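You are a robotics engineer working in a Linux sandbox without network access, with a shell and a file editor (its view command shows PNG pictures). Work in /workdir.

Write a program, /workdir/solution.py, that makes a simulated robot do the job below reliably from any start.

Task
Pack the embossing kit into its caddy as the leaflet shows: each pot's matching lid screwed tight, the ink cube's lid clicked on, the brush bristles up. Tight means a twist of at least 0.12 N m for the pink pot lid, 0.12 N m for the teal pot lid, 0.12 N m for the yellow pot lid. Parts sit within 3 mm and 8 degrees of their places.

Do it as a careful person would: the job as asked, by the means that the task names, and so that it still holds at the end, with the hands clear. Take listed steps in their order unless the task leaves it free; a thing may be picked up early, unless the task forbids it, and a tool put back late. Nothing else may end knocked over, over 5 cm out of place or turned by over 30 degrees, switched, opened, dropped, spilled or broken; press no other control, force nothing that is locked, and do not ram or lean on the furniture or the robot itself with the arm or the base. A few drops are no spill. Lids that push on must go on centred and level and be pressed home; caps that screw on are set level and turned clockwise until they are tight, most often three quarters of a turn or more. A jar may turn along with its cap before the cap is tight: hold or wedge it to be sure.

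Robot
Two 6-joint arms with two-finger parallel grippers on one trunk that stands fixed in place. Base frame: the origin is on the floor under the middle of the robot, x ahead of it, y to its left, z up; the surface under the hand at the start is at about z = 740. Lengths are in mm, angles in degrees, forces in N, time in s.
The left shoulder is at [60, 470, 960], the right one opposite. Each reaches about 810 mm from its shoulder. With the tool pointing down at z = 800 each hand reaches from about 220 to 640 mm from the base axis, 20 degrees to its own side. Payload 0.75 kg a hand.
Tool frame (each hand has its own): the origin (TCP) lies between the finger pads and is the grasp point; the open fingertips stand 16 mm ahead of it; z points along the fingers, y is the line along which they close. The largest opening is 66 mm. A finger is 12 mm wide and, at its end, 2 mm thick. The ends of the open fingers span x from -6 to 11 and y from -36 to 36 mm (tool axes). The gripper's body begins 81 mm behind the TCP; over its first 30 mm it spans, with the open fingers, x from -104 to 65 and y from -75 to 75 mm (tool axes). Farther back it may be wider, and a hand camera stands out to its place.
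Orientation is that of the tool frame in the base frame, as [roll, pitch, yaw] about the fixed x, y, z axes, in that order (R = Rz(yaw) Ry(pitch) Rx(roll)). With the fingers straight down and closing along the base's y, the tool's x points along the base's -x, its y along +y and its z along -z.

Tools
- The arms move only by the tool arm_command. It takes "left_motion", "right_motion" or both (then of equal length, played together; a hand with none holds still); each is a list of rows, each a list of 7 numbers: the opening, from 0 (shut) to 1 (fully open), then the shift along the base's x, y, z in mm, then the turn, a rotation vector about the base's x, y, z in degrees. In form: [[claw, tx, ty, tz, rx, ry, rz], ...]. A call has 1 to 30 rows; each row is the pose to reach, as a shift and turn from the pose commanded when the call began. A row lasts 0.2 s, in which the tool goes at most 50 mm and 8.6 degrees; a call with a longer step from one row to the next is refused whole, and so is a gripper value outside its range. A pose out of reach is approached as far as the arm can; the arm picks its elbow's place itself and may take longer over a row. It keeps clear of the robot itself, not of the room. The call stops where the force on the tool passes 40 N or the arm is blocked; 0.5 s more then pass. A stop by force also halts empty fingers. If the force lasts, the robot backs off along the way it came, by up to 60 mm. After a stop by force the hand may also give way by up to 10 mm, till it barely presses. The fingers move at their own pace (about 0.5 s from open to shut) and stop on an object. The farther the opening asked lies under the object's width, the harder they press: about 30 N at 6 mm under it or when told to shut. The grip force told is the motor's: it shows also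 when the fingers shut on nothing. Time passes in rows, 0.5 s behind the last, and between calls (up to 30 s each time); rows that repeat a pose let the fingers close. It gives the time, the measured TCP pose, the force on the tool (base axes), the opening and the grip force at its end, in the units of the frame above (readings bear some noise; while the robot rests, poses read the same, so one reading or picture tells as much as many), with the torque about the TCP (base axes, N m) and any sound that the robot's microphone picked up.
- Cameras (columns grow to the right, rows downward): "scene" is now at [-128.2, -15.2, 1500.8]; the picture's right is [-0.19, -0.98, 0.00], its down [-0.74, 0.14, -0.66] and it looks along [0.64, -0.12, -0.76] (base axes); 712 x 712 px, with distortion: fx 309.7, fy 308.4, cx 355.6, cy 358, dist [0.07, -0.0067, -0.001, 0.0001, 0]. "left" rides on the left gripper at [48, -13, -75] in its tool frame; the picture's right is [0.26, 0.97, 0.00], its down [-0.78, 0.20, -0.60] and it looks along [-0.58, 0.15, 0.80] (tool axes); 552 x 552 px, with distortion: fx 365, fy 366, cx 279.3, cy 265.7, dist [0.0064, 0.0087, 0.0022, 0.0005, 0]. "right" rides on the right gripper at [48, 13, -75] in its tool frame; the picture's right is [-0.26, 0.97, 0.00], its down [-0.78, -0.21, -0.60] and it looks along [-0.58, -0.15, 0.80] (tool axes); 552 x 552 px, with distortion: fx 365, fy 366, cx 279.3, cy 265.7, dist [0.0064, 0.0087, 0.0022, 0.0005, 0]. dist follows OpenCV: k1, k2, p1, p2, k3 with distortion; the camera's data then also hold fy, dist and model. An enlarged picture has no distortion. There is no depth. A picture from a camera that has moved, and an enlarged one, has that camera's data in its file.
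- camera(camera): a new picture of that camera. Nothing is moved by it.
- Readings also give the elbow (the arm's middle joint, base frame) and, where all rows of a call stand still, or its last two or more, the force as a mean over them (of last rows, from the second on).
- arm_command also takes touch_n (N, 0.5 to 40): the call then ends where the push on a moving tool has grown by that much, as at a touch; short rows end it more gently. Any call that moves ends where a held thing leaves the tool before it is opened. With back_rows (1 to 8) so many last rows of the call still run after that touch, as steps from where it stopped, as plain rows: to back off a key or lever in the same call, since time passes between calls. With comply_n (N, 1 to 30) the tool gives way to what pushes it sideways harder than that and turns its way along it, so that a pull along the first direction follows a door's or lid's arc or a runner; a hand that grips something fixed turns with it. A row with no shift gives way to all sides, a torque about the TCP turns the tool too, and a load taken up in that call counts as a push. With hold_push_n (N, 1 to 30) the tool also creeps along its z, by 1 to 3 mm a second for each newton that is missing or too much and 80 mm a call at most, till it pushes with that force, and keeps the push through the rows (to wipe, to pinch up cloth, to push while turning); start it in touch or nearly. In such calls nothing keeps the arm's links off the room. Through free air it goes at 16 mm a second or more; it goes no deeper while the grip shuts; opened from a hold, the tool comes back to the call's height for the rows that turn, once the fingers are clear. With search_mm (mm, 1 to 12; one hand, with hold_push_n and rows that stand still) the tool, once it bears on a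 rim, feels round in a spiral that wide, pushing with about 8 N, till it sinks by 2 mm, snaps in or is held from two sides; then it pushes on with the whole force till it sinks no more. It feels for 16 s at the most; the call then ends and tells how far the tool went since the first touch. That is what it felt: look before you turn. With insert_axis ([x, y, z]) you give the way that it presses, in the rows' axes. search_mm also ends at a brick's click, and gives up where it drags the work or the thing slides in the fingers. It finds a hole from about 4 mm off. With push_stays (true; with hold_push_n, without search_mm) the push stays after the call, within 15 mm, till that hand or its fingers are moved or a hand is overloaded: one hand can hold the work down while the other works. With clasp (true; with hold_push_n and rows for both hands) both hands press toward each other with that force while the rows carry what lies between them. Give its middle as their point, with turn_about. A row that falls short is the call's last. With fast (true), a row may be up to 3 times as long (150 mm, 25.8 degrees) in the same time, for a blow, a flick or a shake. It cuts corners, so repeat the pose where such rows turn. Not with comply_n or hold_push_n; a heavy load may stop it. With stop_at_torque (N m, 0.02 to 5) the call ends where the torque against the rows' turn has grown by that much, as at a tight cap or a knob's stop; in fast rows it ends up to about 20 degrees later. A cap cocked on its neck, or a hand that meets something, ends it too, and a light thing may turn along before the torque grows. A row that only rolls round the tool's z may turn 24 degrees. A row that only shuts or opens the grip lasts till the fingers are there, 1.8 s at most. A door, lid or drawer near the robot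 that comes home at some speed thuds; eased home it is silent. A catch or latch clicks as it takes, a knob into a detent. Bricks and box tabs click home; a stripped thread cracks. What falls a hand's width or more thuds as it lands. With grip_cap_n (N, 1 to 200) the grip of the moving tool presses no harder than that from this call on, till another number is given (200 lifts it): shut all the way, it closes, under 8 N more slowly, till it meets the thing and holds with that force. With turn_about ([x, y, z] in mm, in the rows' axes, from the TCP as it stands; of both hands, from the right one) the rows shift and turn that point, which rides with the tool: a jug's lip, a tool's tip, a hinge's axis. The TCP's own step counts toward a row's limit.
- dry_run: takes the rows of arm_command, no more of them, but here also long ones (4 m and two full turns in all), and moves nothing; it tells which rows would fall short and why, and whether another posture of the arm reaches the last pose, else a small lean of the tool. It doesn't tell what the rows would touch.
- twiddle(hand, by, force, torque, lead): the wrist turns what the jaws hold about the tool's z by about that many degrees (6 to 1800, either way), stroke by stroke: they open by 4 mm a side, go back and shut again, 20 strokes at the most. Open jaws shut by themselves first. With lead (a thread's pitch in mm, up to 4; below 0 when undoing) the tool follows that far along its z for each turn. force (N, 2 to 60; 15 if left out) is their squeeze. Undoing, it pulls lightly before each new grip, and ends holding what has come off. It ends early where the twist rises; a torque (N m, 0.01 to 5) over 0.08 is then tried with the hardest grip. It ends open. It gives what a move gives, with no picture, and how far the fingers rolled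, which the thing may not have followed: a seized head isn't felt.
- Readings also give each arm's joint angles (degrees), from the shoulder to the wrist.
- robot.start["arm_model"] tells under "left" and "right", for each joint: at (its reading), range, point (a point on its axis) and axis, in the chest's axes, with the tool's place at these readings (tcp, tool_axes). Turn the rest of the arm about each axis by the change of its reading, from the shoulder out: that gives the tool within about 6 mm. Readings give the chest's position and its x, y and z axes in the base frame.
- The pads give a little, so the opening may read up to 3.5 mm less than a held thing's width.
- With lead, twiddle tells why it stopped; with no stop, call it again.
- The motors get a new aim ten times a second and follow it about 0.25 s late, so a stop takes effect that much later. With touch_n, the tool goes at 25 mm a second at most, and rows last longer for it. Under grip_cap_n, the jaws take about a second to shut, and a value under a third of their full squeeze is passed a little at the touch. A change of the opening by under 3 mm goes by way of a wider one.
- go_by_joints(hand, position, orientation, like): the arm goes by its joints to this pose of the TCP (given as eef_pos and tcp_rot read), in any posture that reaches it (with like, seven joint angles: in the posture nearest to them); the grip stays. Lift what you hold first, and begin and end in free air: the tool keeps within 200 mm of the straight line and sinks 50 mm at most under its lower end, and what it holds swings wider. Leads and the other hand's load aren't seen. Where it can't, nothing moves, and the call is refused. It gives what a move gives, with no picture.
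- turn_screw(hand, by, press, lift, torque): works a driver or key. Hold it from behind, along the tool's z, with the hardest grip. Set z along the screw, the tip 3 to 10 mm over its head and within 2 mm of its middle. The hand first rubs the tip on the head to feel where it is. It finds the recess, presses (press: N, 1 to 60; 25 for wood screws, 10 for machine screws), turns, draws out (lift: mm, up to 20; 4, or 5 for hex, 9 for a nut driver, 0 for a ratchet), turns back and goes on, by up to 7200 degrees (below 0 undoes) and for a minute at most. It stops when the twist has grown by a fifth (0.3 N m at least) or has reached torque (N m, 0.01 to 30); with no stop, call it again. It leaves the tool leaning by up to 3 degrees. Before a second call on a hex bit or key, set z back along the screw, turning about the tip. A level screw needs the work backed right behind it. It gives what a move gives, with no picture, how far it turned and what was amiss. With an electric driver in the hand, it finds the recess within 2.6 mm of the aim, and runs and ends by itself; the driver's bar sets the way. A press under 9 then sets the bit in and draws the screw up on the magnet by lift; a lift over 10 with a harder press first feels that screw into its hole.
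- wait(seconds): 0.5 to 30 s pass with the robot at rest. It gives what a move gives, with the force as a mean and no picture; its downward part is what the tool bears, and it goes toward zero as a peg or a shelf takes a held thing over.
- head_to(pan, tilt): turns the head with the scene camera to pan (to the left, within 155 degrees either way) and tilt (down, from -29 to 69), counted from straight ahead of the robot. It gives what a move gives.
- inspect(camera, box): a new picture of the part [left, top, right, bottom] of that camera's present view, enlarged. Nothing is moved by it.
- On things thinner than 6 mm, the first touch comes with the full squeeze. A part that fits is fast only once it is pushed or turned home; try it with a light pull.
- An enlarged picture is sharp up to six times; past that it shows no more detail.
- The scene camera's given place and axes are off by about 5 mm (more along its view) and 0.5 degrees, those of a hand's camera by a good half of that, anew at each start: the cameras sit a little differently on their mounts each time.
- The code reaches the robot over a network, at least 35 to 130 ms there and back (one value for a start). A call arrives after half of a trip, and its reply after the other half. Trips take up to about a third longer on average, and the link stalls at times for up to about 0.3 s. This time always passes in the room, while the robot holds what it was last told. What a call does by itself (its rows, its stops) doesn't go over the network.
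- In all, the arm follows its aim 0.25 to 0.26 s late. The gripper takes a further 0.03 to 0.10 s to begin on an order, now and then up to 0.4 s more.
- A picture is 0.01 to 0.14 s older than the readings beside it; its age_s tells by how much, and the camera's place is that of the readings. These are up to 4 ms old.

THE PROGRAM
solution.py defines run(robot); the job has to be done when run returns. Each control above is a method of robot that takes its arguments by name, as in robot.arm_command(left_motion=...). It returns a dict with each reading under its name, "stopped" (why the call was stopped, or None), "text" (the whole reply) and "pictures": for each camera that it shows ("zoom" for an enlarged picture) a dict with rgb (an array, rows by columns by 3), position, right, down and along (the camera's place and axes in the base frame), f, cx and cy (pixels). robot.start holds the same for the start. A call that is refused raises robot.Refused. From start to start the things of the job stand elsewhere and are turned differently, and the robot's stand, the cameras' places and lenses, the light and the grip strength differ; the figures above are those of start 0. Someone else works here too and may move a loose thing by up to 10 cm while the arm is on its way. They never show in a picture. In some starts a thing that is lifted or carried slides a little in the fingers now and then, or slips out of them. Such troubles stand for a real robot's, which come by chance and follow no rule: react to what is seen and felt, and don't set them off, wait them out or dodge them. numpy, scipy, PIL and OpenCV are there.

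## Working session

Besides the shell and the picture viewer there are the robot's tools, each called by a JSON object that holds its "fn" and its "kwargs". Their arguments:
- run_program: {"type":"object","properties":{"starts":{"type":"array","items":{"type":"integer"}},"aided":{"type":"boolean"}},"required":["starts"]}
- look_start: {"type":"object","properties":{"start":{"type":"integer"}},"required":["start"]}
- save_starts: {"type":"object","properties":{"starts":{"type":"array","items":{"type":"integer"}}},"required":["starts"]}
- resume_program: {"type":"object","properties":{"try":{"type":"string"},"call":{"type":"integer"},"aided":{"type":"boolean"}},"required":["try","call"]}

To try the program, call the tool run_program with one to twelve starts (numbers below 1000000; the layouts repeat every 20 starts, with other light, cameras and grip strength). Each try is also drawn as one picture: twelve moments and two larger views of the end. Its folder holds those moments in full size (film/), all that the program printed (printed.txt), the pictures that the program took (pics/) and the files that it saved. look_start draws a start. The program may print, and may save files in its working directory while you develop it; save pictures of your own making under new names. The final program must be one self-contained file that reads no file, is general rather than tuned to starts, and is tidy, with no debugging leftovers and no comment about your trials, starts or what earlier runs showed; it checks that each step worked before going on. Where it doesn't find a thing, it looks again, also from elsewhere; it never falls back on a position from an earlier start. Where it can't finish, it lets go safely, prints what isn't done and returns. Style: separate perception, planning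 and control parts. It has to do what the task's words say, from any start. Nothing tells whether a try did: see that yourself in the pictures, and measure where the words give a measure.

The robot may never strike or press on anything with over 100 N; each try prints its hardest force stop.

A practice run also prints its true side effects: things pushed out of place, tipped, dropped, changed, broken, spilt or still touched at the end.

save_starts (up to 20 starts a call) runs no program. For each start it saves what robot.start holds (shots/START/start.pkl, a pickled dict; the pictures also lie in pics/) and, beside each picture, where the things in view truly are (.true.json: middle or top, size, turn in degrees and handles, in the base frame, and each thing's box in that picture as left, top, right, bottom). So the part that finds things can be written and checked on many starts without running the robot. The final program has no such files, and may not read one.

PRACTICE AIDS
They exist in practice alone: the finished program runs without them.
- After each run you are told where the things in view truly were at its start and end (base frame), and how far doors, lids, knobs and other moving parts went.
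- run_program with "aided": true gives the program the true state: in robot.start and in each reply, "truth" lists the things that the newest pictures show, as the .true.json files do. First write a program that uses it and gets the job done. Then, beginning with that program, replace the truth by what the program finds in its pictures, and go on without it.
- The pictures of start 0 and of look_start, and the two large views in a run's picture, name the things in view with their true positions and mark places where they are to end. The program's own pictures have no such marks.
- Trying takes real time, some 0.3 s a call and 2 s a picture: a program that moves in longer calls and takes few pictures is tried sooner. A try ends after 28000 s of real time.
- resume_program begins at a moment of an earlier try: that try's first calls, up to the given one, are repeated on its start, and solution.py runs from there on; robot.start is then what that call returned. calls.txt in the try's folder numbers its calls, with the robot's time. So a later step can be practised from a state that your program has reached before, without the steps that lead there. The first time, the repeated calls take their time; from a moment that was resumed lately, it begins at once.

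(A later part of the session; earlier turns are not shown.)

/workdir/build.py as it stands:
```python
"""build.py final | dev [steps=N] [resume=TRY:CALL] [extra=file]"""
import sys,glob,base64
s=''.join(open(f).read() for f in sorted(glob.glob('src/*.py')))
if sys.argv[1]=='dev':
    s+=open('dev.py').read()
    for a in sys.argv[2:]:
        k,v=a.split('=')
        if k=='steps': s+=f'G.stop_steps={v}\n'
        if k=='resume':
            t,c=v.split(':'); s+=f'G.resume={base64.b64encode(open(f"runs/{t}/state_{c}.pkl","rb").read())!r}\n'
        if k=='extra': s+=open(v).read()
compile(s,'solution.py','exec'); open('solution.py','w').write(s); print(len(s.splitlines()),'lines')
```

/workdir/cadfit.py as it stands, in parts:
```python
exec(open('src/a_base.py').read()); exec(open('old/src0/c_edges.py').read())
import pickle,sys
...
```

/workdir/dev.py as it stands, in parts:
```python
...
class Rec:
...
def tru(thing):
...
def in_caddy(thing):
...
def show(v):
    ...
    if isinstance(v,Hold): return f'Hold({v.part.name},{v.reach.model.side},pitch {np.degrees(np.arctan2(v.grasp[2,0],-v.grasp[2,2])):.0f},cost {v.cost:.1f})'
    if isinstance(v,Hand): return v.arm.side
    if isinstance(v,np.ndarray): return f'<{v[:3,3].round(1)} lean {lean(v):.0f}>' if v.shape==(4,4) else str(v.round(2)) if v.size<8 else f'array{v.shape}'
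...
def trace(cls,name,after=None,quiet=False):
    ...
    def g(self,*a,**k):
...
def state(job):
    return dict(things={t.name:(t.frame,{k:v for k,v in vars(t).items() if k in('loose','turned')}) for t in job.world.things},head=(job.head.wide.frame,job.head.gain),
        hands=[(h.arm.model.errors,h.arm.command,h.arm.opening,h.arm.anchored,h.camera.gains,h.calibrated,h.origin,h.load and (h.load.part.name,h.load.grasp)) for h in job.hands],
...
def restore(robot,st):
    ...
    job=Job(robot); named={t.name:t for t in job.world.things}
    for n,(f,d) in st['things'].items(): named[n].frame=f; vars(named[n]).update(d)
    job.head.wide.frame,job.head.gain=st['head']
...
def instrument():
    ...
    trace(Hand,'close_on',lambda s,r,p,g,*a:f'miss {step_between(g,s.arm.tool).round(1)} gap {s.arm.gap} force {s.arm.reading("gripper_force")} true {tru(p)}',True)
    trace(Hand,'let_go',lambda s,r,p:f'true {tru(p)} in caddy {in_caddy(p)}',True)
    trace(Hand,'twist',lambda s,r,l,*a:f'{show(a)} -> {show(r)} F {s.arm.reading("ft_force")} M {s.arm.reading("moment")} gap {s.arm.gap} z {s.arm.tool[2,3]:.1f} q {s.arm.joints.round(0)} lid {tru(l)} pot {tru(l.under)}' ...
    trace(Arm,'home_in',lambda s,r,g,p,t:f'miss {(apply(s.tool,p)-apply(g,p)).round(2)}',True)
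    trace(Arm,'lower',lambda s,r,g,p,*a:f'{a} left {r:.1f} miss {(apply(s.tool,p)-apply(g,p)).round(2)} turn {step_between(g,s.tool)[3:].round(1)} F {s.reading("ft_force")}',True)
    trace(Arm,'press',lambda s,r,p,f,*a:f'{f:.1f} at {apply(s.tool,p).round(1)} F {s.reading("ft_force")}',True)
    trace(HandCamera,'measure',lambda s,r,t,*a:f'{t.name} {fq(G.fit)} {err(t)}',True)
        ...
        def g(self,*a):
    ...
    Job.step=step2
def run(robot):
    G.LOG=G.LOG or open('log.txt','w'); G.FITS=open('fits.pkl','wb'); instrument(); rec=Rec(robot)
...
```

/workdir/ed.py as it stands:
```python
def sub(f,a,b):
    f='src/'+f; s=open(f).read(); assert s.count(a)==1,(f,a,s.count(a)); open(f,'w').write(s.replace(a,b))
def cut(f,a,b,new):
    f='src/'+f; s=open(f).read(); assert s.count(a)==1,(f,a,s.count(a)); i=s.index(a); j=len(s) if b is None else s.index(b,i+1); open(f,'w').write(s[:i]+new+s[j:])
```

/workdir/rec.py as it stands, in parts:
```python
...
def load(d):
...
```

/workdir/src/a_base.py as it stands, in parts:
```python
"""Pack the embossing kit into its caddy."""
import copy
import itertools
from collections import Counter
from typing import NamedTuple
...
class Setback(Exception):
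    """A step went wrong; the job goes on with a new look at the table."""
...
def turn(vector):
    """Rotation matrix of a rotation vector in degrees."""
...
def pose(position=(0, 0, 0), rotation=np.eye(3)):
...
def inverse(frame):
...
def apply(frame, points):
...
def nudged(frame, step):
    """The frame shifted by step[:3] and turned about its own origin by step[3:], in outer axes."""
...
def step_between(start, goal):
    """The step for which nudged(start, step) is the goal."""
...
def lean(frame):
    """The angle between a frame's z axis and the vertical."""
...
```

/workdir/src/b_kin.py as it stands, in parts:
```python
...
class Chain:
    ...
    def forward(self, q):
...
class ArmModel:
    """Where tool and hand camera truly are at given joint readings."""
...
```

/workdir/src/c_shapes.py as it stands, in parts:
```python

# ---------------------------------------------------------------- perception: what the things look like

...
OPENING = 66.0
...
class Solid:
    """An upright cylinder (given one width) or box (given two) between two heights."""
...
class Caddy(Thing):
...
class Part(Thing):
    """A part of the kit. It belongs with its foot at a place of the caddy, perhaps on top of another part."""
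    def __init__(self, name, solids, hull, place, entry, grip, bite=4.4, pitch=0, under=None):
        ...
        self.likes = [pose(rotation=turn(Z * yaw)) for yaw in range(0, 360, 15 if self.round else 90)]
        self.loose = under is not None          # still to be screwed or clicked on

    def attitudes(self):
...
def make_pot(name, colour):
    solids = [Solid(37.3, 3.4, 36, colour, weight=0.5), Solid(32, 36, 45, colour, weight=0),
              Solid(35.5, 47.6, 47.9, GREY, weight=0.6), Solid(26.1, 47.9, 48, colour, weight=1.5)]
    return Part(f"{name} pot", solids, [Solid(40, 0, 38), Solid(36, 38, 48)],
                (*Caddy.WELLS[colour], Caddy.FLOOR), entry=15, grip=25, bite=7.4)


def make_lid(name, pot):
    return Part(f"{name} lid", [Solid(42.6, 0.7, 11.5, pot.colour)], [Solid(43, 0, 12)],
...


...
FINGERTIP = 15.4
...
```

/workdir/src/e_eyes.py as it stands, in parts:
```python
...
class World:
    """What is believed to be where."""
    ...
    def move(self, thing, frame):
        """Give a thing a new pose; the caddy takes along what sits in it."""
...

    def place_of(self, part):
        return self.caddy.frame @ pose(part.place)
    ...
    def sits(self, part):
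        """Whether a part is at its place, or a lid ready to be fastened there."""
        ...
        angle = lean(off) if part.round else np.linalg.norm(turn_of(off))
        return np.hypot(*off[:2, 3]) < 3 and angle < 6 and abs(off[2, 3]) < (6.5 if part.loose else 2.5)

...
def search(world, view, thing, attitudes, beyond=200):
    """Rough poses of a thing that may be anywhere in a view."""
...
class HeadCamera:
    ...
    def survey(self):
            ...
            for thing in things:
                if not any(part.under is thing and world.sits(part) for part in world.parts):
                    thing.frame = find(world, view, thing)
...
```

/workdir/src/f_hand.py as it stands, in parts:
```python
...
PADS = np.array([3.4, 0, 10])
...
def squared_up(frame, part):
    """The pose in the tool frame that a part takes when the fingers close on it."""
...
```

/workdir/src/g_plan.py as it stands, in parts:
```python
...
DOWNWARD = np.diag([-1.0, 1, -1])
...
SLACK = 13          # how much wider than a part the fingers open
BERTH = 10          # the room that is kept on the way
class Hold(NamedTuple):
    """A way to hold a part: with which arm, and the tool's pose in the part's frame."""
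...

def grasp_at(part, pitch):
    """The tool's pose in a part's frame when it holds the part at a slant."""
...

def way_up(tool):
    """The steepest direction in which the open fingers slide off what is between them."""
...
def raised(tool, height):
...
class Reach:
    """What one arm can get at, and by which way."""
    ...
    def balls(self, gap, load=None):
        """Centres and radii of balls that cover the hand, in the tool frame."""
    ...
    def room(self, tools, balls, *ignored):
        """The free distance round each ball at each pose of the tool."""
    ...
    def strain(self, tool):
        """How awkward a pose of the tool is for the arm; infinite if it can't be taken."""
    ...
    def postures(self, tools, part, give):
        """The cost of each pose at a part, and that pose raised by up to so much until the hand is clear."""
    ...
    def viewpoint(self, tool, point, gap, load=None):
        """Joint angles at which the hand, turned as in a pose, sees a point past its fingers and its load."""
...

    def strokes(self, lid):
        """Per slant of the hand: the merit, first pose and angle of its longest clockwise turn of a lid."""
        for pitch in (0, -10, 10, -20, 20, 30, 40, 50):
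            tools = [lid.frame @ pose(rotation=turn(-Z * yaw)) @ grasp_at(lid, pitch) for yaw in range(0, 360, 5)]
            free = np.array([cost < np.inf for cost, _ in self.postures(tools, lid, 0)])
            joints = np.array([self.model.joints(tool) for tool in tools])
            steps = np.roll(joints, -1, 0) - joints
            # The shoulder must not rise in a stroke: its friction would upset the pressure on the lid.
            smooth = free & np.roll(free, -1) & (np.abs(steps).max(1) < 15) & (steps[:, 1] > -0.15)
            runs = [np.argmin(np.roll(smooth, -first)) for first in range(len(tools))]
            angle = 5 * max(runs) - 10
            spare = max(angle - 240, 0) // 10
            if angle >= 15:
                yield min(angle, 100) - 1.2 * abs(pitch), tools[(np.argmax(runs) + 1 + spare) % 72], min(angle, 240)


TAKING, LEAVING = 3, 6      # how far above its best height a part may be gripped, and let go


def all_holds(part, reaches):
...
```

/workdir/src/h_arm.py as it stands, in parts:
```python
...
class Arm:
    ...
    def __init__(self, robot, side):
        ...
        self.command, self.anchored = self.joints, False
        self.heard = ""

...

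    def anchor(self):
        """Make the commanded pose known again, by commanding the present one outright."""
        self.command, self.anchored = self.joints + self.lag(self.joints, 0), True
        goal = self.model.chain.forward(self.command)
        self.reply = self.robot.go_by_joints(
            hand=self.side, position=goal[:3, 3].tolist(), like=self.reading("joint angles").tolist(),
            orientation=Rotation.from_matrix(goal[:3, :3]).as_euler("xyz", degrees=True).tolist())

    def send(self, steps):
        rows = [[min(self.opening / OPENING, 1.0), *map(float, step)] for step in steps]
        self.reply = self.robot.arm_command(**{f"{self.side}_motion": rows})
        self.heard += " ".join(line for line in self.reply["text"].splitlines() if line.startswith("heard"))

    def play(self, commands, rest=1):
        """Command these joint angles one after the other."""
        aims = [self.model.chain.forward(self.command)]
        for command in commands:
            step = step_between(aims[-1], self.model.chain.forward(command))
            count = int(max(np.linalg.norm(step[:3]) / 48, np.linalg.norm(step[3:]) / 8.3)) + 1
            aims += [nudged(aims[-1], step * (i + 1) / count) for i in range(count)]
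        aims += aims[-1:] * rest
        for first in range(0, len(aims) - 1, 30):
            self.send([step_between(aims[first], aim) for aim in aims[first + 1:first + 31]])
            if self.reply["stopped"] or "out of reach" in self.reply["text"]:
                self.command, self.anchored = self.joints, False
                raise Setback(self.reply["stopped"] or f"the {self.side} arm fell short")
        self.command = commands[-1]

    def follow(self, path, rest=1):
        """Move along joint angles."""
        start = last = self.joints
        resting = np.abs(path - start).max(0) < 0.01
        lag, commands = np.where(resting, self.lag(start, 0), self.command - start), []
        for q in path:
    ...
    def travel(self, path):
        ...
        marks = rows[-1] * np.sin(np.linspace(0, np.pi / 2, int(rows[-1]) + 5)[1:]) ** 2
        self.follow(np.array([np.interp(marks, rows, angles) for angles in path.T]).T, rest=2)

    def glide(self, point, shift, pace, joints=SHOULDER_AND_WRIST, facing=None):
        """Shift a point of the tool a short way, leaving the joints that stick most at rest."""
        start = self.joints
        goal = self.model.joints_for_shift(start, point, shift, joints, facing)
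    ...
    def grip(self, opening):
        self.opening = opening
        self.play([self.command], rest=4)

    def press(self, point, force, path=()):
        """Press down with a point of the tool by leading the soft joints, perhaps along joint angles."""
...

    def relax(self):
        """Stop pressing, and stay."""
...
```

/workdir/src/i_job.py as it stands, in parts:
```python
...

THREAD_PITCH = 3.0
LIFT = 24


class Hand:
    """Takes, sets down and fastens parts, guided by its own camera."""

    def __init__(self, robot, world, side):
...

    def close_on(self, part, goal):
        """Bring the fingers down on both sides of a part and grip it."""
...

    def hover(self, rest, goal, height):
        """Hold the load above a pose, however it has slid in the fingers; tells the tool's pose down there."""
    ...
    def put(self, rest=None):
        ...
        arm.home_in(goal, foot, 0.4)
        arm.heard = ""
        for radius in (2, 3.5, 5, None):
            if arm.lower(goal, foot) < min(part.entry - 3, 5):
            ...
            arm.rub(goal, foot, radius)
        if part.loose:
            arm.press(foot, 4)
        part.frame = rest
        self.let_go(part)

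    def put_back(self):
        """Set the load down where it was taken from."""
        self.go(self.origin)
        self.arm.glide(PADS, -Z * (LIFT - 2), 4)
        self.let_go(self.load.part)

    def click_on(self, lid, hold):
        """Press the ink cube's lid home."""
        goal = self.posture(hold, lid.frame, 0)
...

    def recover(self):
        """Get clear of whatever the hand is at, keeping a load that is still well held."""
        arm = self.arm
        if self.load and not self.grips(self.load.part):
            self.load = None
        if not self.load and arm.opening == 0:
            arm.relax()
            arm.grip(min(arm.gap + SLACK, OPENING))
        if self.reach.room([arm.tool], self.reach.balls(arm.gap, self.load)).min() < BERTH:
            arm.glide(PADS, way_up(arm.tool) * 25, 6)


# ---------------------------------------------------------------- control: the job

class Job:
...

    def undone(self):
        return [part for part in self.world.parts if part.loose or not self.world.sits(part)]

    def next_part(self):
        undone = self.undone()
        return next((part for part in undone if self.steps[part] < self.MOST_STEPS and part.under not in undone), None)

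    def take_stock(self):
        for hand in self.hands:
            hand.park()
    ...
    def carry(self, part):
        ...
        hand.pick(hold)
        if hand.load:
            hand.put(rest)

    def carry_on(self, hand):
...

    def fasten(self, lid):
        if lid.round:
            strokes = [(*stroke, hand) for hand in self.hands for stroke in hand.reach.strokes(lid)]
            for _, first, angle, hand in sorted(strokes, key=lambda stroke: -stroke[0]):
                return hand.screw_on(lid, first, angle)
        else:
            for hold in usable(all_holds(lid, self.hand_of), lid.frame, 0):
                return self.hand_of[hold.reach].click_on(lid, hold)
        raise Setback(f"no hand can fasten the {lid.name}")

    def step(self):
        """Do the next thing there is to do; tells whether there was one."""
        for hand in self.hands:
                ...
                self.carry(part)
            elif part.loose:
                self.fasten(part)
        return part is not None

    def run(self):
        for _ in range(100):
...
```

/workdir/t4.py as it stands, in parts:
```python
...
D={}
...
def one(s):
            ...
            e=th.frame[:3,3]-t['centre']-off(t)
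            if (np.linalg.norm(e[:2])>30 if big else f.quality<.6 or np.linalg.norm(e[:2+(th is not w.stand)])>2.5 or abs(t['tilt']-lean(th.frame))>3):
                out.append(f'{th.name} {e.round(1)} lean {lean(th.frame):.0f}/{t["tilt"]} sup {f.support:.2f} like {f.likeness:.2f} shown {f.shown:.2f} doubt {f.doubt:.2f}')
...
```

View /workdir/v/a.png

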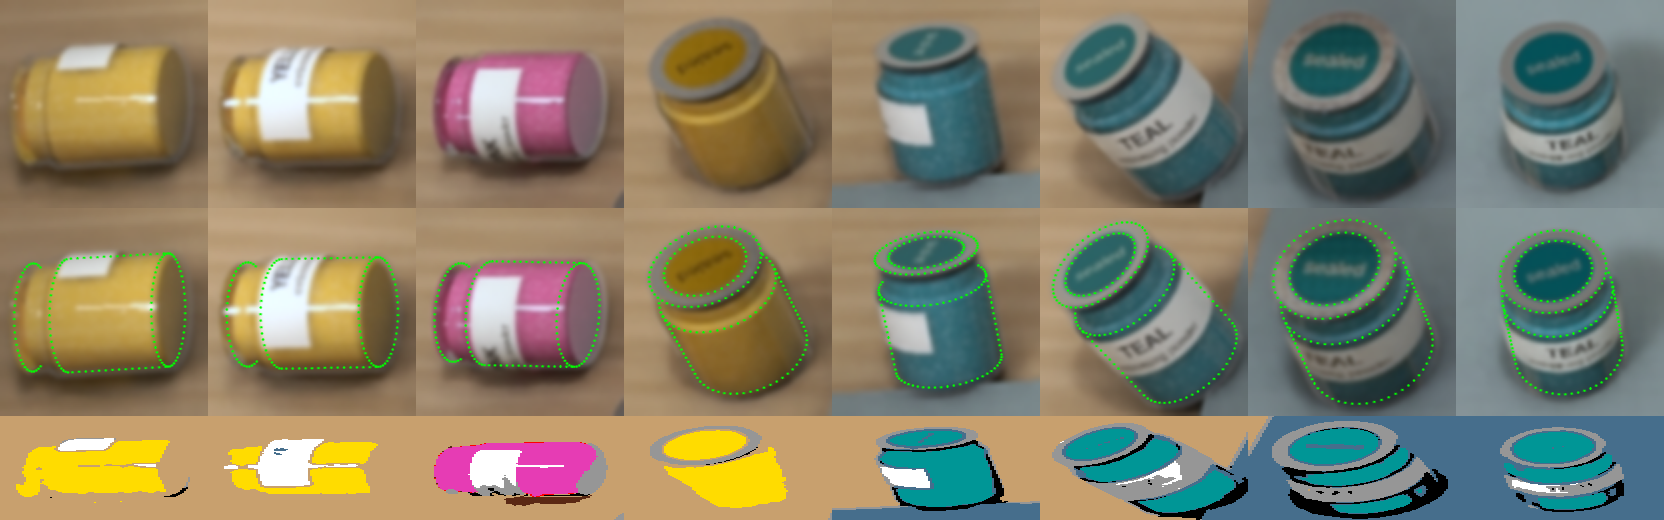

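```bash
cd /workdir && cat > /tmp/e.py <<'EOF'
from ed import *
cut('c_shapes.py','    return Part(f"{name} pot"','def make_lid','''    pot = Part(f"{name} pot", solids, [Solid(40, 0, 38), Solid(36, 38, 48)],
               (*Caddy.WELLS[colour], Caddy.FLOOR), entry=15, grip=25, bite=7.4)
    beside_label = np.abs(pot.skins[0][:, 2]) > 8
    pot.skins[0] = pot.skins[0][beside_label]
    return pot


''')
sub('c_shapes.py','Solid(32, 36, 45, colour, weight=0)','Solid(32, 36, 47, colour, weight=0.4)')
EOF
PYTHONPATH=. python /tmp/e.py; sed -i 's/f.quality<.6 or/f.quality<.66 or/' t4.py; python t4.py | tr '\n' ' ' | sed 's/== /\n/g' | grep lean; python t5.py 019_start13 | grep -v lid
```

```text
20 survey 5s    yellow pot [ 0.   1.2 -0. ] lean 90/90 sup 0.53 like 0.66 shown 1.00 doubt 0.00 
21 survey 6s    teal pot [-0.2 -0.  -0. ] lean 0/0 sup 0.69 like 0.59 shown 1.00 doubt 0.00    yellow pot [ 0.3 -1.1 -0. ] lean 90/90 sup 0.65 like 0.54 shown 1.00 doubt 0.01 
31 survey 4s    brush [-0.2  0.1 -1.2] lean 0/0 sup 0.82 like 0.43 shown 0.85 doubt 0.00 
32 survey 4s    brush [-0.   0.3 -1.3] lean 0/0 sup 0.78 like 0.53 shown 0.85 doubt 0.00 
38 survey 4s    brush [ 0.2 -0.4 -1.3] lean 0/0 sup 0.77 like 0.51 shown 0.85 doubt 0.00 
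[-77.3   9.8  -0. ] 019_start13 56 measure pink pot FAIL lean 0.0/0 moved 0.0 sup [0.11, 0.07] 0.1s
[-0.8  0.5 -0.6] 019_start13 626 grasp_on ink cube  lean 2.6/0 moved 0.4 sup [0.8, 0.8, 0.8, 0.8, 0.8, 0.8, 0.79] 0.2s
62 fits; mean abs [0.81 0.54 0.8  0.78]
```

```bash
cd /workdir && cat > /tmp/e.py <<'EOF'
from ed import *
sub('c_shapes.py','''        self.loose = under is not None          # still to be screwed or clicked on
''','''        self.fastened = False                   # of a lid: whether it is screwed tight or clicked on
        self.turned = 0                         # of a screw lid: how far it has been turned on its pot
''')
sub('e_eyes.py','(6.5 if part.loose else 2.5)','(7 if part.under else 3)')
sub('e_eyes.py','part.under is thing and world.sits(part) for part in world.parts','part.under is thing and (part.fastened or world.sits(part)) for part in world.parts')
sub('e_eyes.py','''    def place_of(self, part):''','''    def shift_caddy_under(self, part):
        """Let the caddy follow a part that is known to sit in it."""
        frame = part.frame
        self.move(self.caddy, nudged(self.caddy.frame, step_between(self.place_of(part), frame)[:2]))
        part.frame = frame

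    def place_of(self, part):''')
sub('g_plan.py','''def way_up(tool):''','''def touch_at(lid, pitch):
    """The tool's pose in a lid's frame when both fingertips bear on its top at a slant."""
    tip = np.array([np.interp(pitch, [-1, 0, 1], [-1.6, 0, 8.4]), 0, FINGERTIP])
    return pose(-lid.foot, turn(-Y * pitch) @ DOWNWARD) @ pose(-tip)


def way_up(tool):''')
cut('g_plan.py','    def strokes(self, lid):','TAKING, LEAVING','''    def strokes(self, lid):
        """For each slant of the hand, its longest clockwise turn on a lid."""
        for pitch in range(-40, 60, 10):
            tools = [pose(lid.frame[:3, 3], turn(-Z * yaw)) @ touch_at(lid, pitch) for yaw in range(0, 360, 5)]
            free = np.array([cost < np.inf for cost, _ in self.postures(tools, lid, 0)])
            joints = np.array([self.model.joints(tool) for tool in tools])
            steps = np.roll(joints, -1, 0) - joints
            # The shoulder must not rise in a stroke: its friction would upset the pressure on the lid.
            smooth = free & np.roll(free, -1) & (np.abs(steps).max(1) < 15) & (steps[:, 1] > -0.15)
            runs = [np.argmin(np.roll(smooth, -first)) for first in range(len(tools))]
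            angle = min(5 * max(runs) - 10, 280)
            first = (np.argmax(runs) + (5 * max(runs) - angle) // 10) % len(tools)
            if angle >= 20:
                merit = min(angle, 100) - 1.2 * abs(pitch) - 5 * self.strain(tools[(first + angle // 10) % len(tools)])
                yield Stroke(merit, self, nudged(tools[first], -lid.frame[:3, 3]), angle)


''')
sub('g_plan.py','''def grasp_at(part, pitch):''','''class Stroke(NamedTuple):
    """A way to turn a lid: with which arm, from which pose relative to the lid's centre, and how far."""
    merit: float
    reach: "Reach"
    start: np.ndarray
    angle: float


def grasp_at(part, pitch):''')
cut('h_arm.py','    def anchor(self):','    def follow(','''    def anchor(self):
        """Make the commanded pose known again, by commanding the present one outright."""
        self.command = self.joints + self.lag(self.joints, 0)
        goal = self.model.chain.forward(self.command)
        with contextlib.suppress(self.robot.Refused):
            self.reply = self.robot.go_by_joints(
                hand=self.side, position=goal[:3, 3].tolist(), like=self.reading("joint angles").tolist(),
                orientation=Rotation.from_matrix(goal[:3, :3]).as_euler("xyz", degrees=True).tolist())

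    def send(self, steps, **options):
        rows = [[min(self.opening / OPENING, 1.0), *map(float, step)] for step in steps]
        self.reply = self.robot.arm_command(**{f"{self.side}_motion": rows}, **options)
        self.clicked |= bool(re.search("heard.*(snap|click)", self.reply["text"]))
        if self.reply["stopped"] or "out of reach" in self.reply["text"]:
            raise Setback(self.reply["stopped"] or f"the {self.side} arm fell short")

    def play(self, commands, rest=1, **options):
        """Command these joint angles one after the other."""
        if not self.anchored:
            self.anchor()
        aims = [self.model.chain.forward(self.command)]
        for command in commands:
            step = step_between(aims[-1], self.model.chain.forward(command))
            count = int(max(np.linalg.norm(step[:3]) / 48, np.linalg.norm(step[3:]) / 8.3)) + 1
            aims += [nudged(aims[-1], step * (i + 1) / count) for i in range(count)]
        aims += aims[-1:] * rest
        self.anchored = False
        for first in range(0, len(aims) - 1, 30):
            self.send([step_between(aims[first], aim) for aim in aims[first + 1:first + 31]], **options)
        self.command, self.anchored = [self.command, *commands][-1], True

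''')
sub('h_arm.py','self.heard = ""','self.clicked = False')
sub('h_arm.py','np.where(resting, self.lag(start, 0)','np.where(resting | (not self.anchored), self.lag(start, 0)')
sub('h_arm.py','self.play([self.command], rest=4)','self.play([], rest=4)')
sub('h_arm.py','''.T, rest=2)
''','''.T, rest=2)
        if np.abs(self.joints - path[-1]).max() > 4:
            self.anchored = False
            raise Setback(f"the {self.side} arm has not arrived")
''')
cut('h_arm.py','    def press(','    def relax','''    def press(self, point, force, path=(), **options):
        """Press down with a point of the tool by leading the soft joints, perhaps along joint angles."""
        path = [self.joints, *path]
        commands = [q + self.lag(q, path[-1] - path[0] + 1.5) + force * self.yielding(q, point) for q in path]
        self.play([*np.linspace(self.command, commands[0], 2 + force // 6)[1:-1], *commands], rest=2, **options)

    def meets_torque(self, torque, *pressing):
        """Press along joint angles until the turn is resisted with a torque; tells whether it is."""
        try:
            self.press(*pressing, stop_at_torque=torque)
        except Setback as stop:
            if "torque" not in str(stop):
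                raise
            return True
        return False

''')
sub('a_base.py','import copy\nimport itertools\n','import contextlib\nimport copy\nimport itertools\nimport re\n')
sub('i_job.py','THREAD_PITCH = 3.0\nLIFT = 24\n','''LIFT = 24
TIGHT = 0.125       # N m
THREAD = 530        # degrees that surely run a lid down its thread
LOST_MOTION = 10    # degrees of a stroke that only bend the fingers
TIPS_APART = 31     # the opening with which both fingertips bear on a lid
''')
cut('i_job.py','    def close_on(','    def hover(','''    def come_down(self, goal, spot, opening):
        """Bring the fingers down to a pose, minding a spot between them; tells that spot in the tool frame."""
        arm, point = self.arm, apply(inverse(goal), spot)
        arm.opening = opening
        self.go(self.reach.joints(raised(goal, 14)))
        arm.home_in(goal, point, 0.8)
        if arm.lower(goal, point) > 4:
            raise Setback("the fingers meet something on their way down")
        return point

    def let_go(self, part):
        self.load = None
        self.arm.relax()
        if self.arm.opening == 0:
            self.arm.grip(part.width + SLACK)
        self.arm.glide(PADS, way_up(self.arm.tool) * 20, 6)

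    def pick(self, hold):
        part, arm, expected = hold.part, self.arm, hold.part.frame
        goal = self.posture(hold, part.frame, TAKING)
        self.inspect(part, goal, apply(part.frame, part.grip))
        if self.world.sits(part) or lean(inverse(expected) @ part.frame) > 15:
            raise Setback(f"the {part.name} does not lie as it seemed")
        self.come_down(self.posture(hold, part.frame, TAKING, goal), apply(part.frame, part.grip), part.width + SLACK)
        arm.grip(0)
        self.check_grip(part)
        self.load = hold._replace(grasp=inverse(squared_up(inverse(arm.tool) @ part.frame, part)))
        self.origin = self.reach.joints(nudged(arm.tool, Z * LIFT))
        part.frame, part.turned = None, 0
        arm.glide(PADS, Z * LIFT, 5)
        self.look()

''')
sub('i_job.py','''        arm.heard = ""
''','''        arm.clicked = False
''')
sub('i_job.py','''        if part.loose:
            arm.press(foot, 4)
''','''        if part.under:
            arm.press(foot, 4)
            part.fastened = arm.clicked and not part.round
''')
cut('i_job.py','    def click_on(','    def recover(','''    def click_on(self, hold):
        """Press the ink cube's lid home with the fingertips."""
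        lid, arm = hold.part, self.arm
        goal = self.posture(hold, lid.frame, 0)
        self.inspect(lid, goal, lid.frame[:3, 3])
        arm.clicked = False
        tips = self.come_down(self.posture(hold, lid.frame, 0, goal), apply(lid.frame, -lid.foot), TIPS_APART)
        arm.press(tips, 14)
        lid.fastened = arm.clicked
        self.let_go(lid)
        if not lid.fastened:
            raise Setback(f"the {lid.name} has not clicked")

    def bear_on(self, lid, stroke, force):
        """Press the fingertips on a screw lid, ready for a stroke; tells their middle in the tool frame."""
        self.arm.opening = OPENING
        self.inspect(lid, stroke.start, lid.frame[:3, 3])
        self.world.shift_caddy_under(lid)
        if not self.world.sits(lid):
            raise Setback(f"the {lid.name} is askew")
        tips = self.come_down(nudged(stroke.start, lid.frame[:3, 3]), lid.frame[:3, 3] - lid.foot, TIPS_APART)
        self.arm.press(tips, force)
        return tips

    def turning(self, lid, stroke, angle, pace):
        """The joint angles of a stroke that begins at the present ones."""
        path = np.array([self.reach.joints(pose(lid.frame[:3, 3], turn(-Z * share)) @ stroke.start)
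                         for share in np.linspace(0, angle, int(angle / pace) + 2)])
        return path[1:] - path[0] + self.arm.joints

    def screw_on(self, lid, stroke):
        """Screw a lid tight from above. The pressure on it wedges the pot against the floor of its well."""
        while lid.turned < THREAD:
            angle = min(stroke.angle, THREAD - lid.turned + 2 * LOST_MOTION)
            force = 10 if lid.turned + angle < 360 else 23
            self.arm.press(self.bear_on(lid, stroke, force), force, self.turning(lid, stroke, angle, 7))
            lid.turned += angle - LOST_MOTION
            self.let_go(lid)
        lid.turned -= 90
        tips = self.bear_on(lid, stroke, 25)
        lid.fastened = self.arm.meets_torque(TIGHT, tips, 25, self.turning(lid, stroke, min(stroke.angle, 50), 2.5))
        self.let_go(lid)
        if not lid.fastened:
            raise Setback(f"the {lid.name} does not feel tight")

''')
cut('i_job.py','    def recover(','# ------','''    def recover(self):
        """Get clear of whatever the hand is at, keeping a load that is still well held."""
        arm = self.arm
        if self.load and not self.grips(self.load.part):
            self.load = None
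        if self.reach.room([arm.tool], self.reach.balls(arm.gap, self.load)).min() < BERTH:
            arm.relax()
            if not self.load and arm.opening == 0:
                arm.grip(min(arm.gap + SLACK, OPENING))
            arm.glide(PADS, way_up(arm.tool) * 25, 6)


''')
cut('i_job.py','    def undone(','    def take_stock','''    def undone(self):
        return [part for part in self.world.parts if not self.world.sits(part) or part.under and not part.fastened]

    def next_part(self):
        undone = self.undone()
        return next((part for part in undone
                     if self.steps[part] < self.MOST_STEPS and part.under not in undone and not part.fastened), None)

''')
sub('i_job.py','''        if hand.load:
            hand.put(rest)
''','''        hand.put(rest)
''')
cut('i_job.py','    def fasten(','    def step(','''    def fasten(self, lid):
        if lid.round:
            strokes = [stroke for reach in self.hand_of for stroke in reach.strokes(lid)]
            for stroke in sorted(strokes, key=lambda stroke: -stroke.merit):
                return self.hand_of[stroke.reach].screw_on(lid, stroke)
        else:
            holds = [Hold(lid, reach, touch_at(lid, pitch)) for reach in self.hand_of for pitch in range(-50, 60, 10)]
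            for hold in usable(holds, lid.frame, 0):
                return self.hand_of[hold.reach].click_on(hold)
        raise Setback(f"no hand can fasten the {lid.name}")

''')
sub('i_job.py','            elif part.loose:\n','            elif part.under:\n')
cut('i_job.py','    def run(self):','def run(robot)','''    def attempt(self, action):
        """What an action tells; True after a setback."""
        try:
            return action()
        except (Setback, self.robot.Refused) as setback:
            print(f"Setback: {setback}")
            return True

    def run(self):
        for _ in range(self.MOST_STEPS * len(self.world.parts)):
            if not self.attempt(self.step):
                break
        for hand in self.hands:
            for action in (hand.recover, hand.put_back, hand.park):
                self.attempt(action)
        undone = ", ".join(part.name for part in self.undone())
        print(f"Not done: {undone}." if undone else "The kit is packed.")


''')
cut('i_job.py','    def put_back(','    def click_on','''    def put_back(self):
        """Set a load down where it was taken from."""
        if self.load:
            self.go(self.origin)
            self.arm.glide(PADS, -Z * (LIFT - 2), 4)
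            self.let_go(self.load.part)

''')
s=open('dev.py').read()
s=s.replace("in('loose','turned')","in('fastened','turned')")
s=s.replace("named[n].frame=f; vars(named[n]).update(d)","named[n].frame=f; vars(named[n]).update(d); 'loose' in d and vars(named[n]).update(fastened=bool(named[n].under) and not d['loose'])")
import re
s=re.sub(r"    trace\(Hand,'close_on'.*\n","""    trace(Hand,'come_down',lambda s,r,g,*a:f'miss {step_between(g,s.arm.tool).round(1)}',True)
    trace(Arm,'grip',lambda s,r,o:f'gap {s.gap} force {s.reading("gripper_force")}',True)
""",s)
s=re.sub(r"    trace\(Hand,'twist'.*\n","""    trace(Arm,'meets_torque',lambda s,r,*a:f'{r}',True)
""",s)
s=s.replace("f'true {tru(p)} in caddy {in_caddy(p)}'","f'true {tru(p)} in caddy {in_caddy(p)}'+(f' rel {(tru(p.under)[1]-tru(p)[1])%360} turned {p.turned}' if p.under and tru(p) else '')")
s=s.replace("    if isinstance(v,Hand)","    if isinstance(v,Stroke): return f'Stroke({v.reach.model.side} pitch {np.degrees(np.arctan2(v.start[2,0],-v.start[2,2])):.0f} angle {v.angle})'\n    if isinstance(v,Hand)")
s=s.replace("F {s.reading(\"ft_force\")}',True)\n    trace(HandCamera,'measure'","F {s.reading(\"ft_force\")} M {s.reading(\"moment\")} q {s.joints.round(0)}',True)\n    trace(HandCamera,'measure'")
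open('dev.py','w').write(s)
EOF
PYTHONPATH=. python /tmp/e.py; cat t3.py; python build.py dev
```

```text
# offline planning test on the true layouts
from tl import *
import json
def world_of(s):
    T={}
    for c in('left','right','scene'):
        for t in json.load(open(f'shots/{s}/pics/000_{c}.true.json'))['things']: T[t['name']]=t
    class Rb: start=pickle.load(open(f'shots/{s}/start.pkl','rb'))
    w=World(); H=HeadCamera(Rb,w); H.picture=lambda *a: Rb.start['pictures']['scene']; H.level=lambda v:0; H.look_round()
    t=T[TN['board']]; w.board.frame=pose([*t['centre'][:2],744.5],turn(Z*(t['yaw']+90)))
    for th in [w.caddy,w.stand]+w.parts:
        t=T.get(TN[th.name])
        if t:
            th.frame=pose(t['centre'],turn(Z*t['yaw']))
            if t['tilt']>80: th.frame=pose(t['centre'],turn(-X*90))
            elif t['tilt']>3:
                l=apply(inverse(w.board.frame),t['centre']); k=np.argmax(abs(l[:2])-[150,360]); out=w.board.frame[:3,k]*np.sign(l[k]); th.frame=nudged(th.frame,np.r_[0,0,0,np.cross(Z,out)*t['tilt']])
    return w,[Reach(w,ArmModel(Rb.start,h)) for h in('left','right')]
def pitch(h): return round(np.degrees(np.arctan2(h.grasp[0,2],-h.grasp[2,2])))
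if __name__=='__main__':
  for s in map(int,sys.argv[1:]):
    w,RS=world_of(s); t0=time.time(); o=[str([len([*r.lookouts(w.caddy.frame[:3,3],280)]) for r in RS])]
    for p in w.parts:
        o.append('|'+''.join(x[0] for x in p.name.split()))
        try:
            while p.frame is not None:
                hs=usable(all_holds(p,RS),p.frame,TAKING)
                if not hs: raise Setback('nohold')
                h,rest=route(w,RS,hs); o.append('%s%d(%.1f)'%(h.reach.model.side[0].upper(),pitch(h),h.cost)); r=h.reach
                a=r.posture(h,p.frame,TAKING)[1]; q=r.viewpoint(a,apply(p.frame,p.grip),66); r.path(r.parked,q,66); r.path(q,r.joints(raised(a,14)),66)
                p.frame=None; b=r.posture(h,w.place_of(p) if rest is None else rest,LEAVING)[1]
                q=r.viewpoint(b,apply(b@inverse(h.grasp),p.foot+Z*p.entry),p.width,h); r.path(r.joints(raised(a,24)),q,p.width,h); r.path(q,r.joints(raised(b,p.entry+10)),p.width,h)
                p.frame=rest
        except Setback as e: o.append('FAIL '+str(e))
        p.frame=w.place_of(p)
        if p in w.lids:
            S=[(m,r.model.side[0],round(180-lean(f)),int(a)) for r in RS for m,f,a in r.strokes(p)]; o.append('s%s%d/%d'%max(S)[1:] if S else 'NOSTROKE')
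    print(s,*o,'%.0fs'%(time.time()-t0),flush=True)
1909 lines
```

```bash
cd /workdir && cat > /tmp/e.py <<'EOF'
from ed import *
sub('i_job.py','        lid.turned -= 90\n','')
sub('i_job.py','''            raise Setback(f"the {lid.name} does not feel tight")''','''            lid.turned -= 120
            raise Setback(f"the {lid.name} does not feel tight")''')
EOF
PYTHONPATH=. python /tmp/e.py; cat > t3.py <<'EOF'
"""offline planning test on the worlds that t4.py found"""
import sys; ARG=sys.argv[1:]; sys.argv=['x']
exec(open('t4.py').read().split("if __name__")[0])
def world_of(s):
    w=World()
    for t,f in zip(w.things,pickle.load(open(f'/tmp/w{s}.pkl','rb')).values()): t.frame=f
    return w,[Reach(w,ArmModel(load(D[s])[0][2],h)) for h in('left','right')]
def pitch(g): return round(np.degrees(np.arctan2(g[2,0],-g[2,2])))
def plan(s):
    w,RS=world_of(s); t0=time.time(); o=[str([len([*r.lookouts(w.caddy.frame[:3,3],280)]) for r in RS])]
    for p in w.parts:
        o.append('|'+''.join(x[0] for x in p.name.split()))
        try:
            while p.frame is not None:
                hs=usable(all_holds(p,RS),p.frame,TAKING)
                if not hs: raise Setback('nohold')
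                h,rest=route(w,RS,hs); o.append('%s%d(%.1f)'%(h.reach.model.side[0].upper(),pitch(h.grasp),h.cost)); r=h.reach
                a=r.posture(h,p.frame,TAKING)[1]; q=r.viewpoint(a,apply(p.frame,p.grip),66); r.path(r.parked,q,66); r.path(q,r.joints(raised(a,14)),66)
                p.frame=None; b=r.posture(h,w.place_of(p) if rest is None else rest,LEAVING)[1]
                q=r.viewpoint(b,apply(b@inverse(h.grasp),p.foot+Z*p.entry),p.width,h); r.path(r.joints(raised(a,24)),q,p.width,h); r.path(q,r.joints(raised(b,p.entry+10)),p.width,h)
                p.frame=rest
        except Setback as e: o.append('FAIL '+str(e))
        p.frame=w.place_of(p)
        if p in w.lids:
            S=[(m,r.model.side[0],pitch(f),int(a)) for r in RS for m,_,f,a in r.strokes(p)]; o.append('s%s%d/%d'%max(S)[1:] if S else 'NOSTROKE')
    return ' '.join([s,*o,'%.0fs'%(time.time()-t0)])
if __name__=='__main__':
    with Pool(2) as p:
        for o in p.imap(plan,ARG or [str(s) for s in range(20,40)]): print(o,flush=True)
EOF
python t3.py; python build.py dev
```

```text
20 [29, 179] |pp R-20(0.7) |tp R0(0.1) |yp L40(2.9) |pl R0(0.3) sr0/280 |tl R0(0.1) sr0/280 |yl L-20(1.1) sr0/280 |ic R0(0.7) |icl R10(0.5) |b R-20(0.8) 6s
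21 [147, 72] |pp L0(0.0) |tp L0(0.1) |yp L40(2.7) |pl R-20(0.8) sl0/280 |tl R-30(1.7) sl0/280 |yl R0(0.1) L-20(1.3) sl0/280 |ic L0(0.9) |icl R10(0.8) |b R-30(1.3) 7s
22 [22, 194] |pp R0(0.0) |tp R-20(0.6) |yp L-30(2.0) |pl R0(0.1) sr0/280 |tl R0(0.1) sr0/280 |yl R0(0.4) sr0/280 |ic L0(0.0) R0(0.7) |icl R10(0.7) |b R-20(0.8) 7s
23 [129, 79] |pp L-20(0.7) |tp L-30(0.8) |yp L0(0.0) |pl R-20(0.8) sr0/280 |tl R-20(1.2) sl0/280 |yl R-30(1.8) sl0/280 |ic R-30(2.2) |icl R-30(1.6) |b R-40(2.7) 5s
24 [162, 148] |pp L0(0.1) |tp L0(0.0) |yp L-10(0.3) |pl L-20(1.7) sl0/280 |tl R-20(0.7) sl0/280 |yl R-20(0.9) sl-10/60 |ic R-30(1.4) R0(0.7) |icl R0(0.3) |b R-20(0.8) 6s
25 [69, 193] |pp L-10(0.3) |tp R-20(0.6) |yp R-30(1.3) |pl R0(0.1) sr0/280 |tl R10(0.5) sr0/280 |yl R10(0.6) sr0/280 |ic L-20(2.2) |icl R0(0.5) |b R-20(0.9) 6s
26 [31, 124] |pp L0(0.0) R-20(0.6) |tp R0(0.1) |yp L-20(0.6) |pl R0(0.1) sr0/280 |tl R0(0.3) sr0/280 |yl R-10(0.4) sr-10/70 |ic L0(0.0) R-20(1.4) |icl R-10(0.9) |b R-30(1.2) 7s
27 [111, 136] |pp L-40(2.3) |tp L-20(0.8) |yp L0(0.1) |pl R0(0.3) sr0/280 |tl R0(0.1) sr0/280 |yl R0(0.3) sr0/280 |ic L-20(1.7) |icl R-20(1.5) |b R-20(0.7) 5s
28 [48, 120] |pp L-20(1.0) |tp L-40(2.6) |yp L0(0.0) R-10(0.1) |pl R-30(1.5) sl-30/40 |tl R-20(0.9) sr-20/50 |yl R0(0.4) sr0/280 |ic L30(2.2) |icl R-10(0.6) |b R-20(0.8) 6s
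29 [99, 138] |pp L40(2.7) |tp L-20(0.8) |yp L-40(2.5) |pl R30(1.6) sl0/280 |tl R-10(0.5) sr-10/70 |yl R0(0.1) sr0/280 |ic L0(1.0) |icl R10(0.6) |b R-20(0.9) 5s
30 [127, 49] |pp L-10(0.4) |tp L-20(0.5) |yp L-20(1.0) |pl R-20(0.6) L-10(0.4) sl-10/75 |tl L-20(0.8) sl-20/55 |yl R-20(1.0) sr-20/50 |ic L0(0.8) |icl L-20(0.8) |b R-20(0.8) 6s
31 [97, 69] |pp L-10(0.3) |tp L-20(0.9) |yp L-40(2.5) |pl L-20(0.7) sl-10/60 |tl L-20(1.1) sl-30/45 |yl R-20(1.0) sr-20/45 |ic L0(1.1) |icl R-30(3.3) |b R-20(0.7) 4s
32 [49, 141] |pp L-20(0.9) |tp L-40(2.6) |yp R0(0.0) |pl R-20(1.0) sr-30/50 |tl R10(0.7) sr-10/80 |yl R0(0.1) sr0/280 |ic L-20(2.2) |icl R0(0.3) |b R-20(0.8) 5s
33 [132, 167] |pp L-10(0.5) |tp L0(0.1) |yp L0(0.0) |pl R-20(0.9) sr0/280 |tl R-20(0.5) sr0/280 |yl R20(1.0) sl0/280 |ic L20(2.0) |icl R0(0.2) |b R-20(0.8) 5s
34 [44, 163] |pp R0(0.1) |tp L-30(1.6) |yp L20(0.8) |pl R0(0.1) sr0/280 |tl R0(0.1) sr0/280 |yl R0(0.2) sr0/280 |ic L0(0.1) R0(0.8) |icl R0(0.5) |b R-20(0.8) 7s
35 [54, 182] |pp R-10(0.3) |tp R-10(0.2) |yp R-30(1.3) |pl R-10(0.5) sr-10/85 |tl R10(0.5) sr0/280 |yl R0(0.1) sr0/280 |ic L-20(2.1) |icl R0(0.2) |b R-20(0.9) 6s
36 [14, 233] |pp L-10(0.2) R-20(0.6) |tp R10(0.2) |yp R-10(0.3) |pl R-30(1.5) sr0/280 |tl R10(0.4) sr0/280 |yl R0(0.3) sr0/280 |ic R0(0.7) |icl R0(0.1) |b R-10(0.9) 7s
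37 [49, 81] |pp L-40(2.7) |tp R-20(0.6) |yp L-20(0.5) |pl R0(0.3) sr0/280 |tl R-20(0.9) sr-20/55 |yl R-30(1.5) sl-10/60 |ic L0(0.0) R-30(2.1) |icl R30(1.6) |b R-40(2.4) 5s
38 [109, 186] |pp L0(0.0) |tp L-10(0.2) |yp L-20(0.6) |pl R0(0.3) sr0/280 |tl L-40(2.9) sr0/280 |yl R-10(0.5) sr-10/85 |ic L20(1.7) |icl R0(0.2) |b R-20(0.8) 5s
39 [36, 114] |pp L-30(1.3) |tp L-20(0.7) R-20(0.7) |yp L-20(0.5) R-10(0.2) |pl R-30(1.7) sl-40/40 |tl R-20(0.8) sr-30/55 |yl R-10(0.5) sr-10/75 |ic R-20(1.4) |icl R10(0.8) |b R-20(0.7) 7s
1909 lines
```

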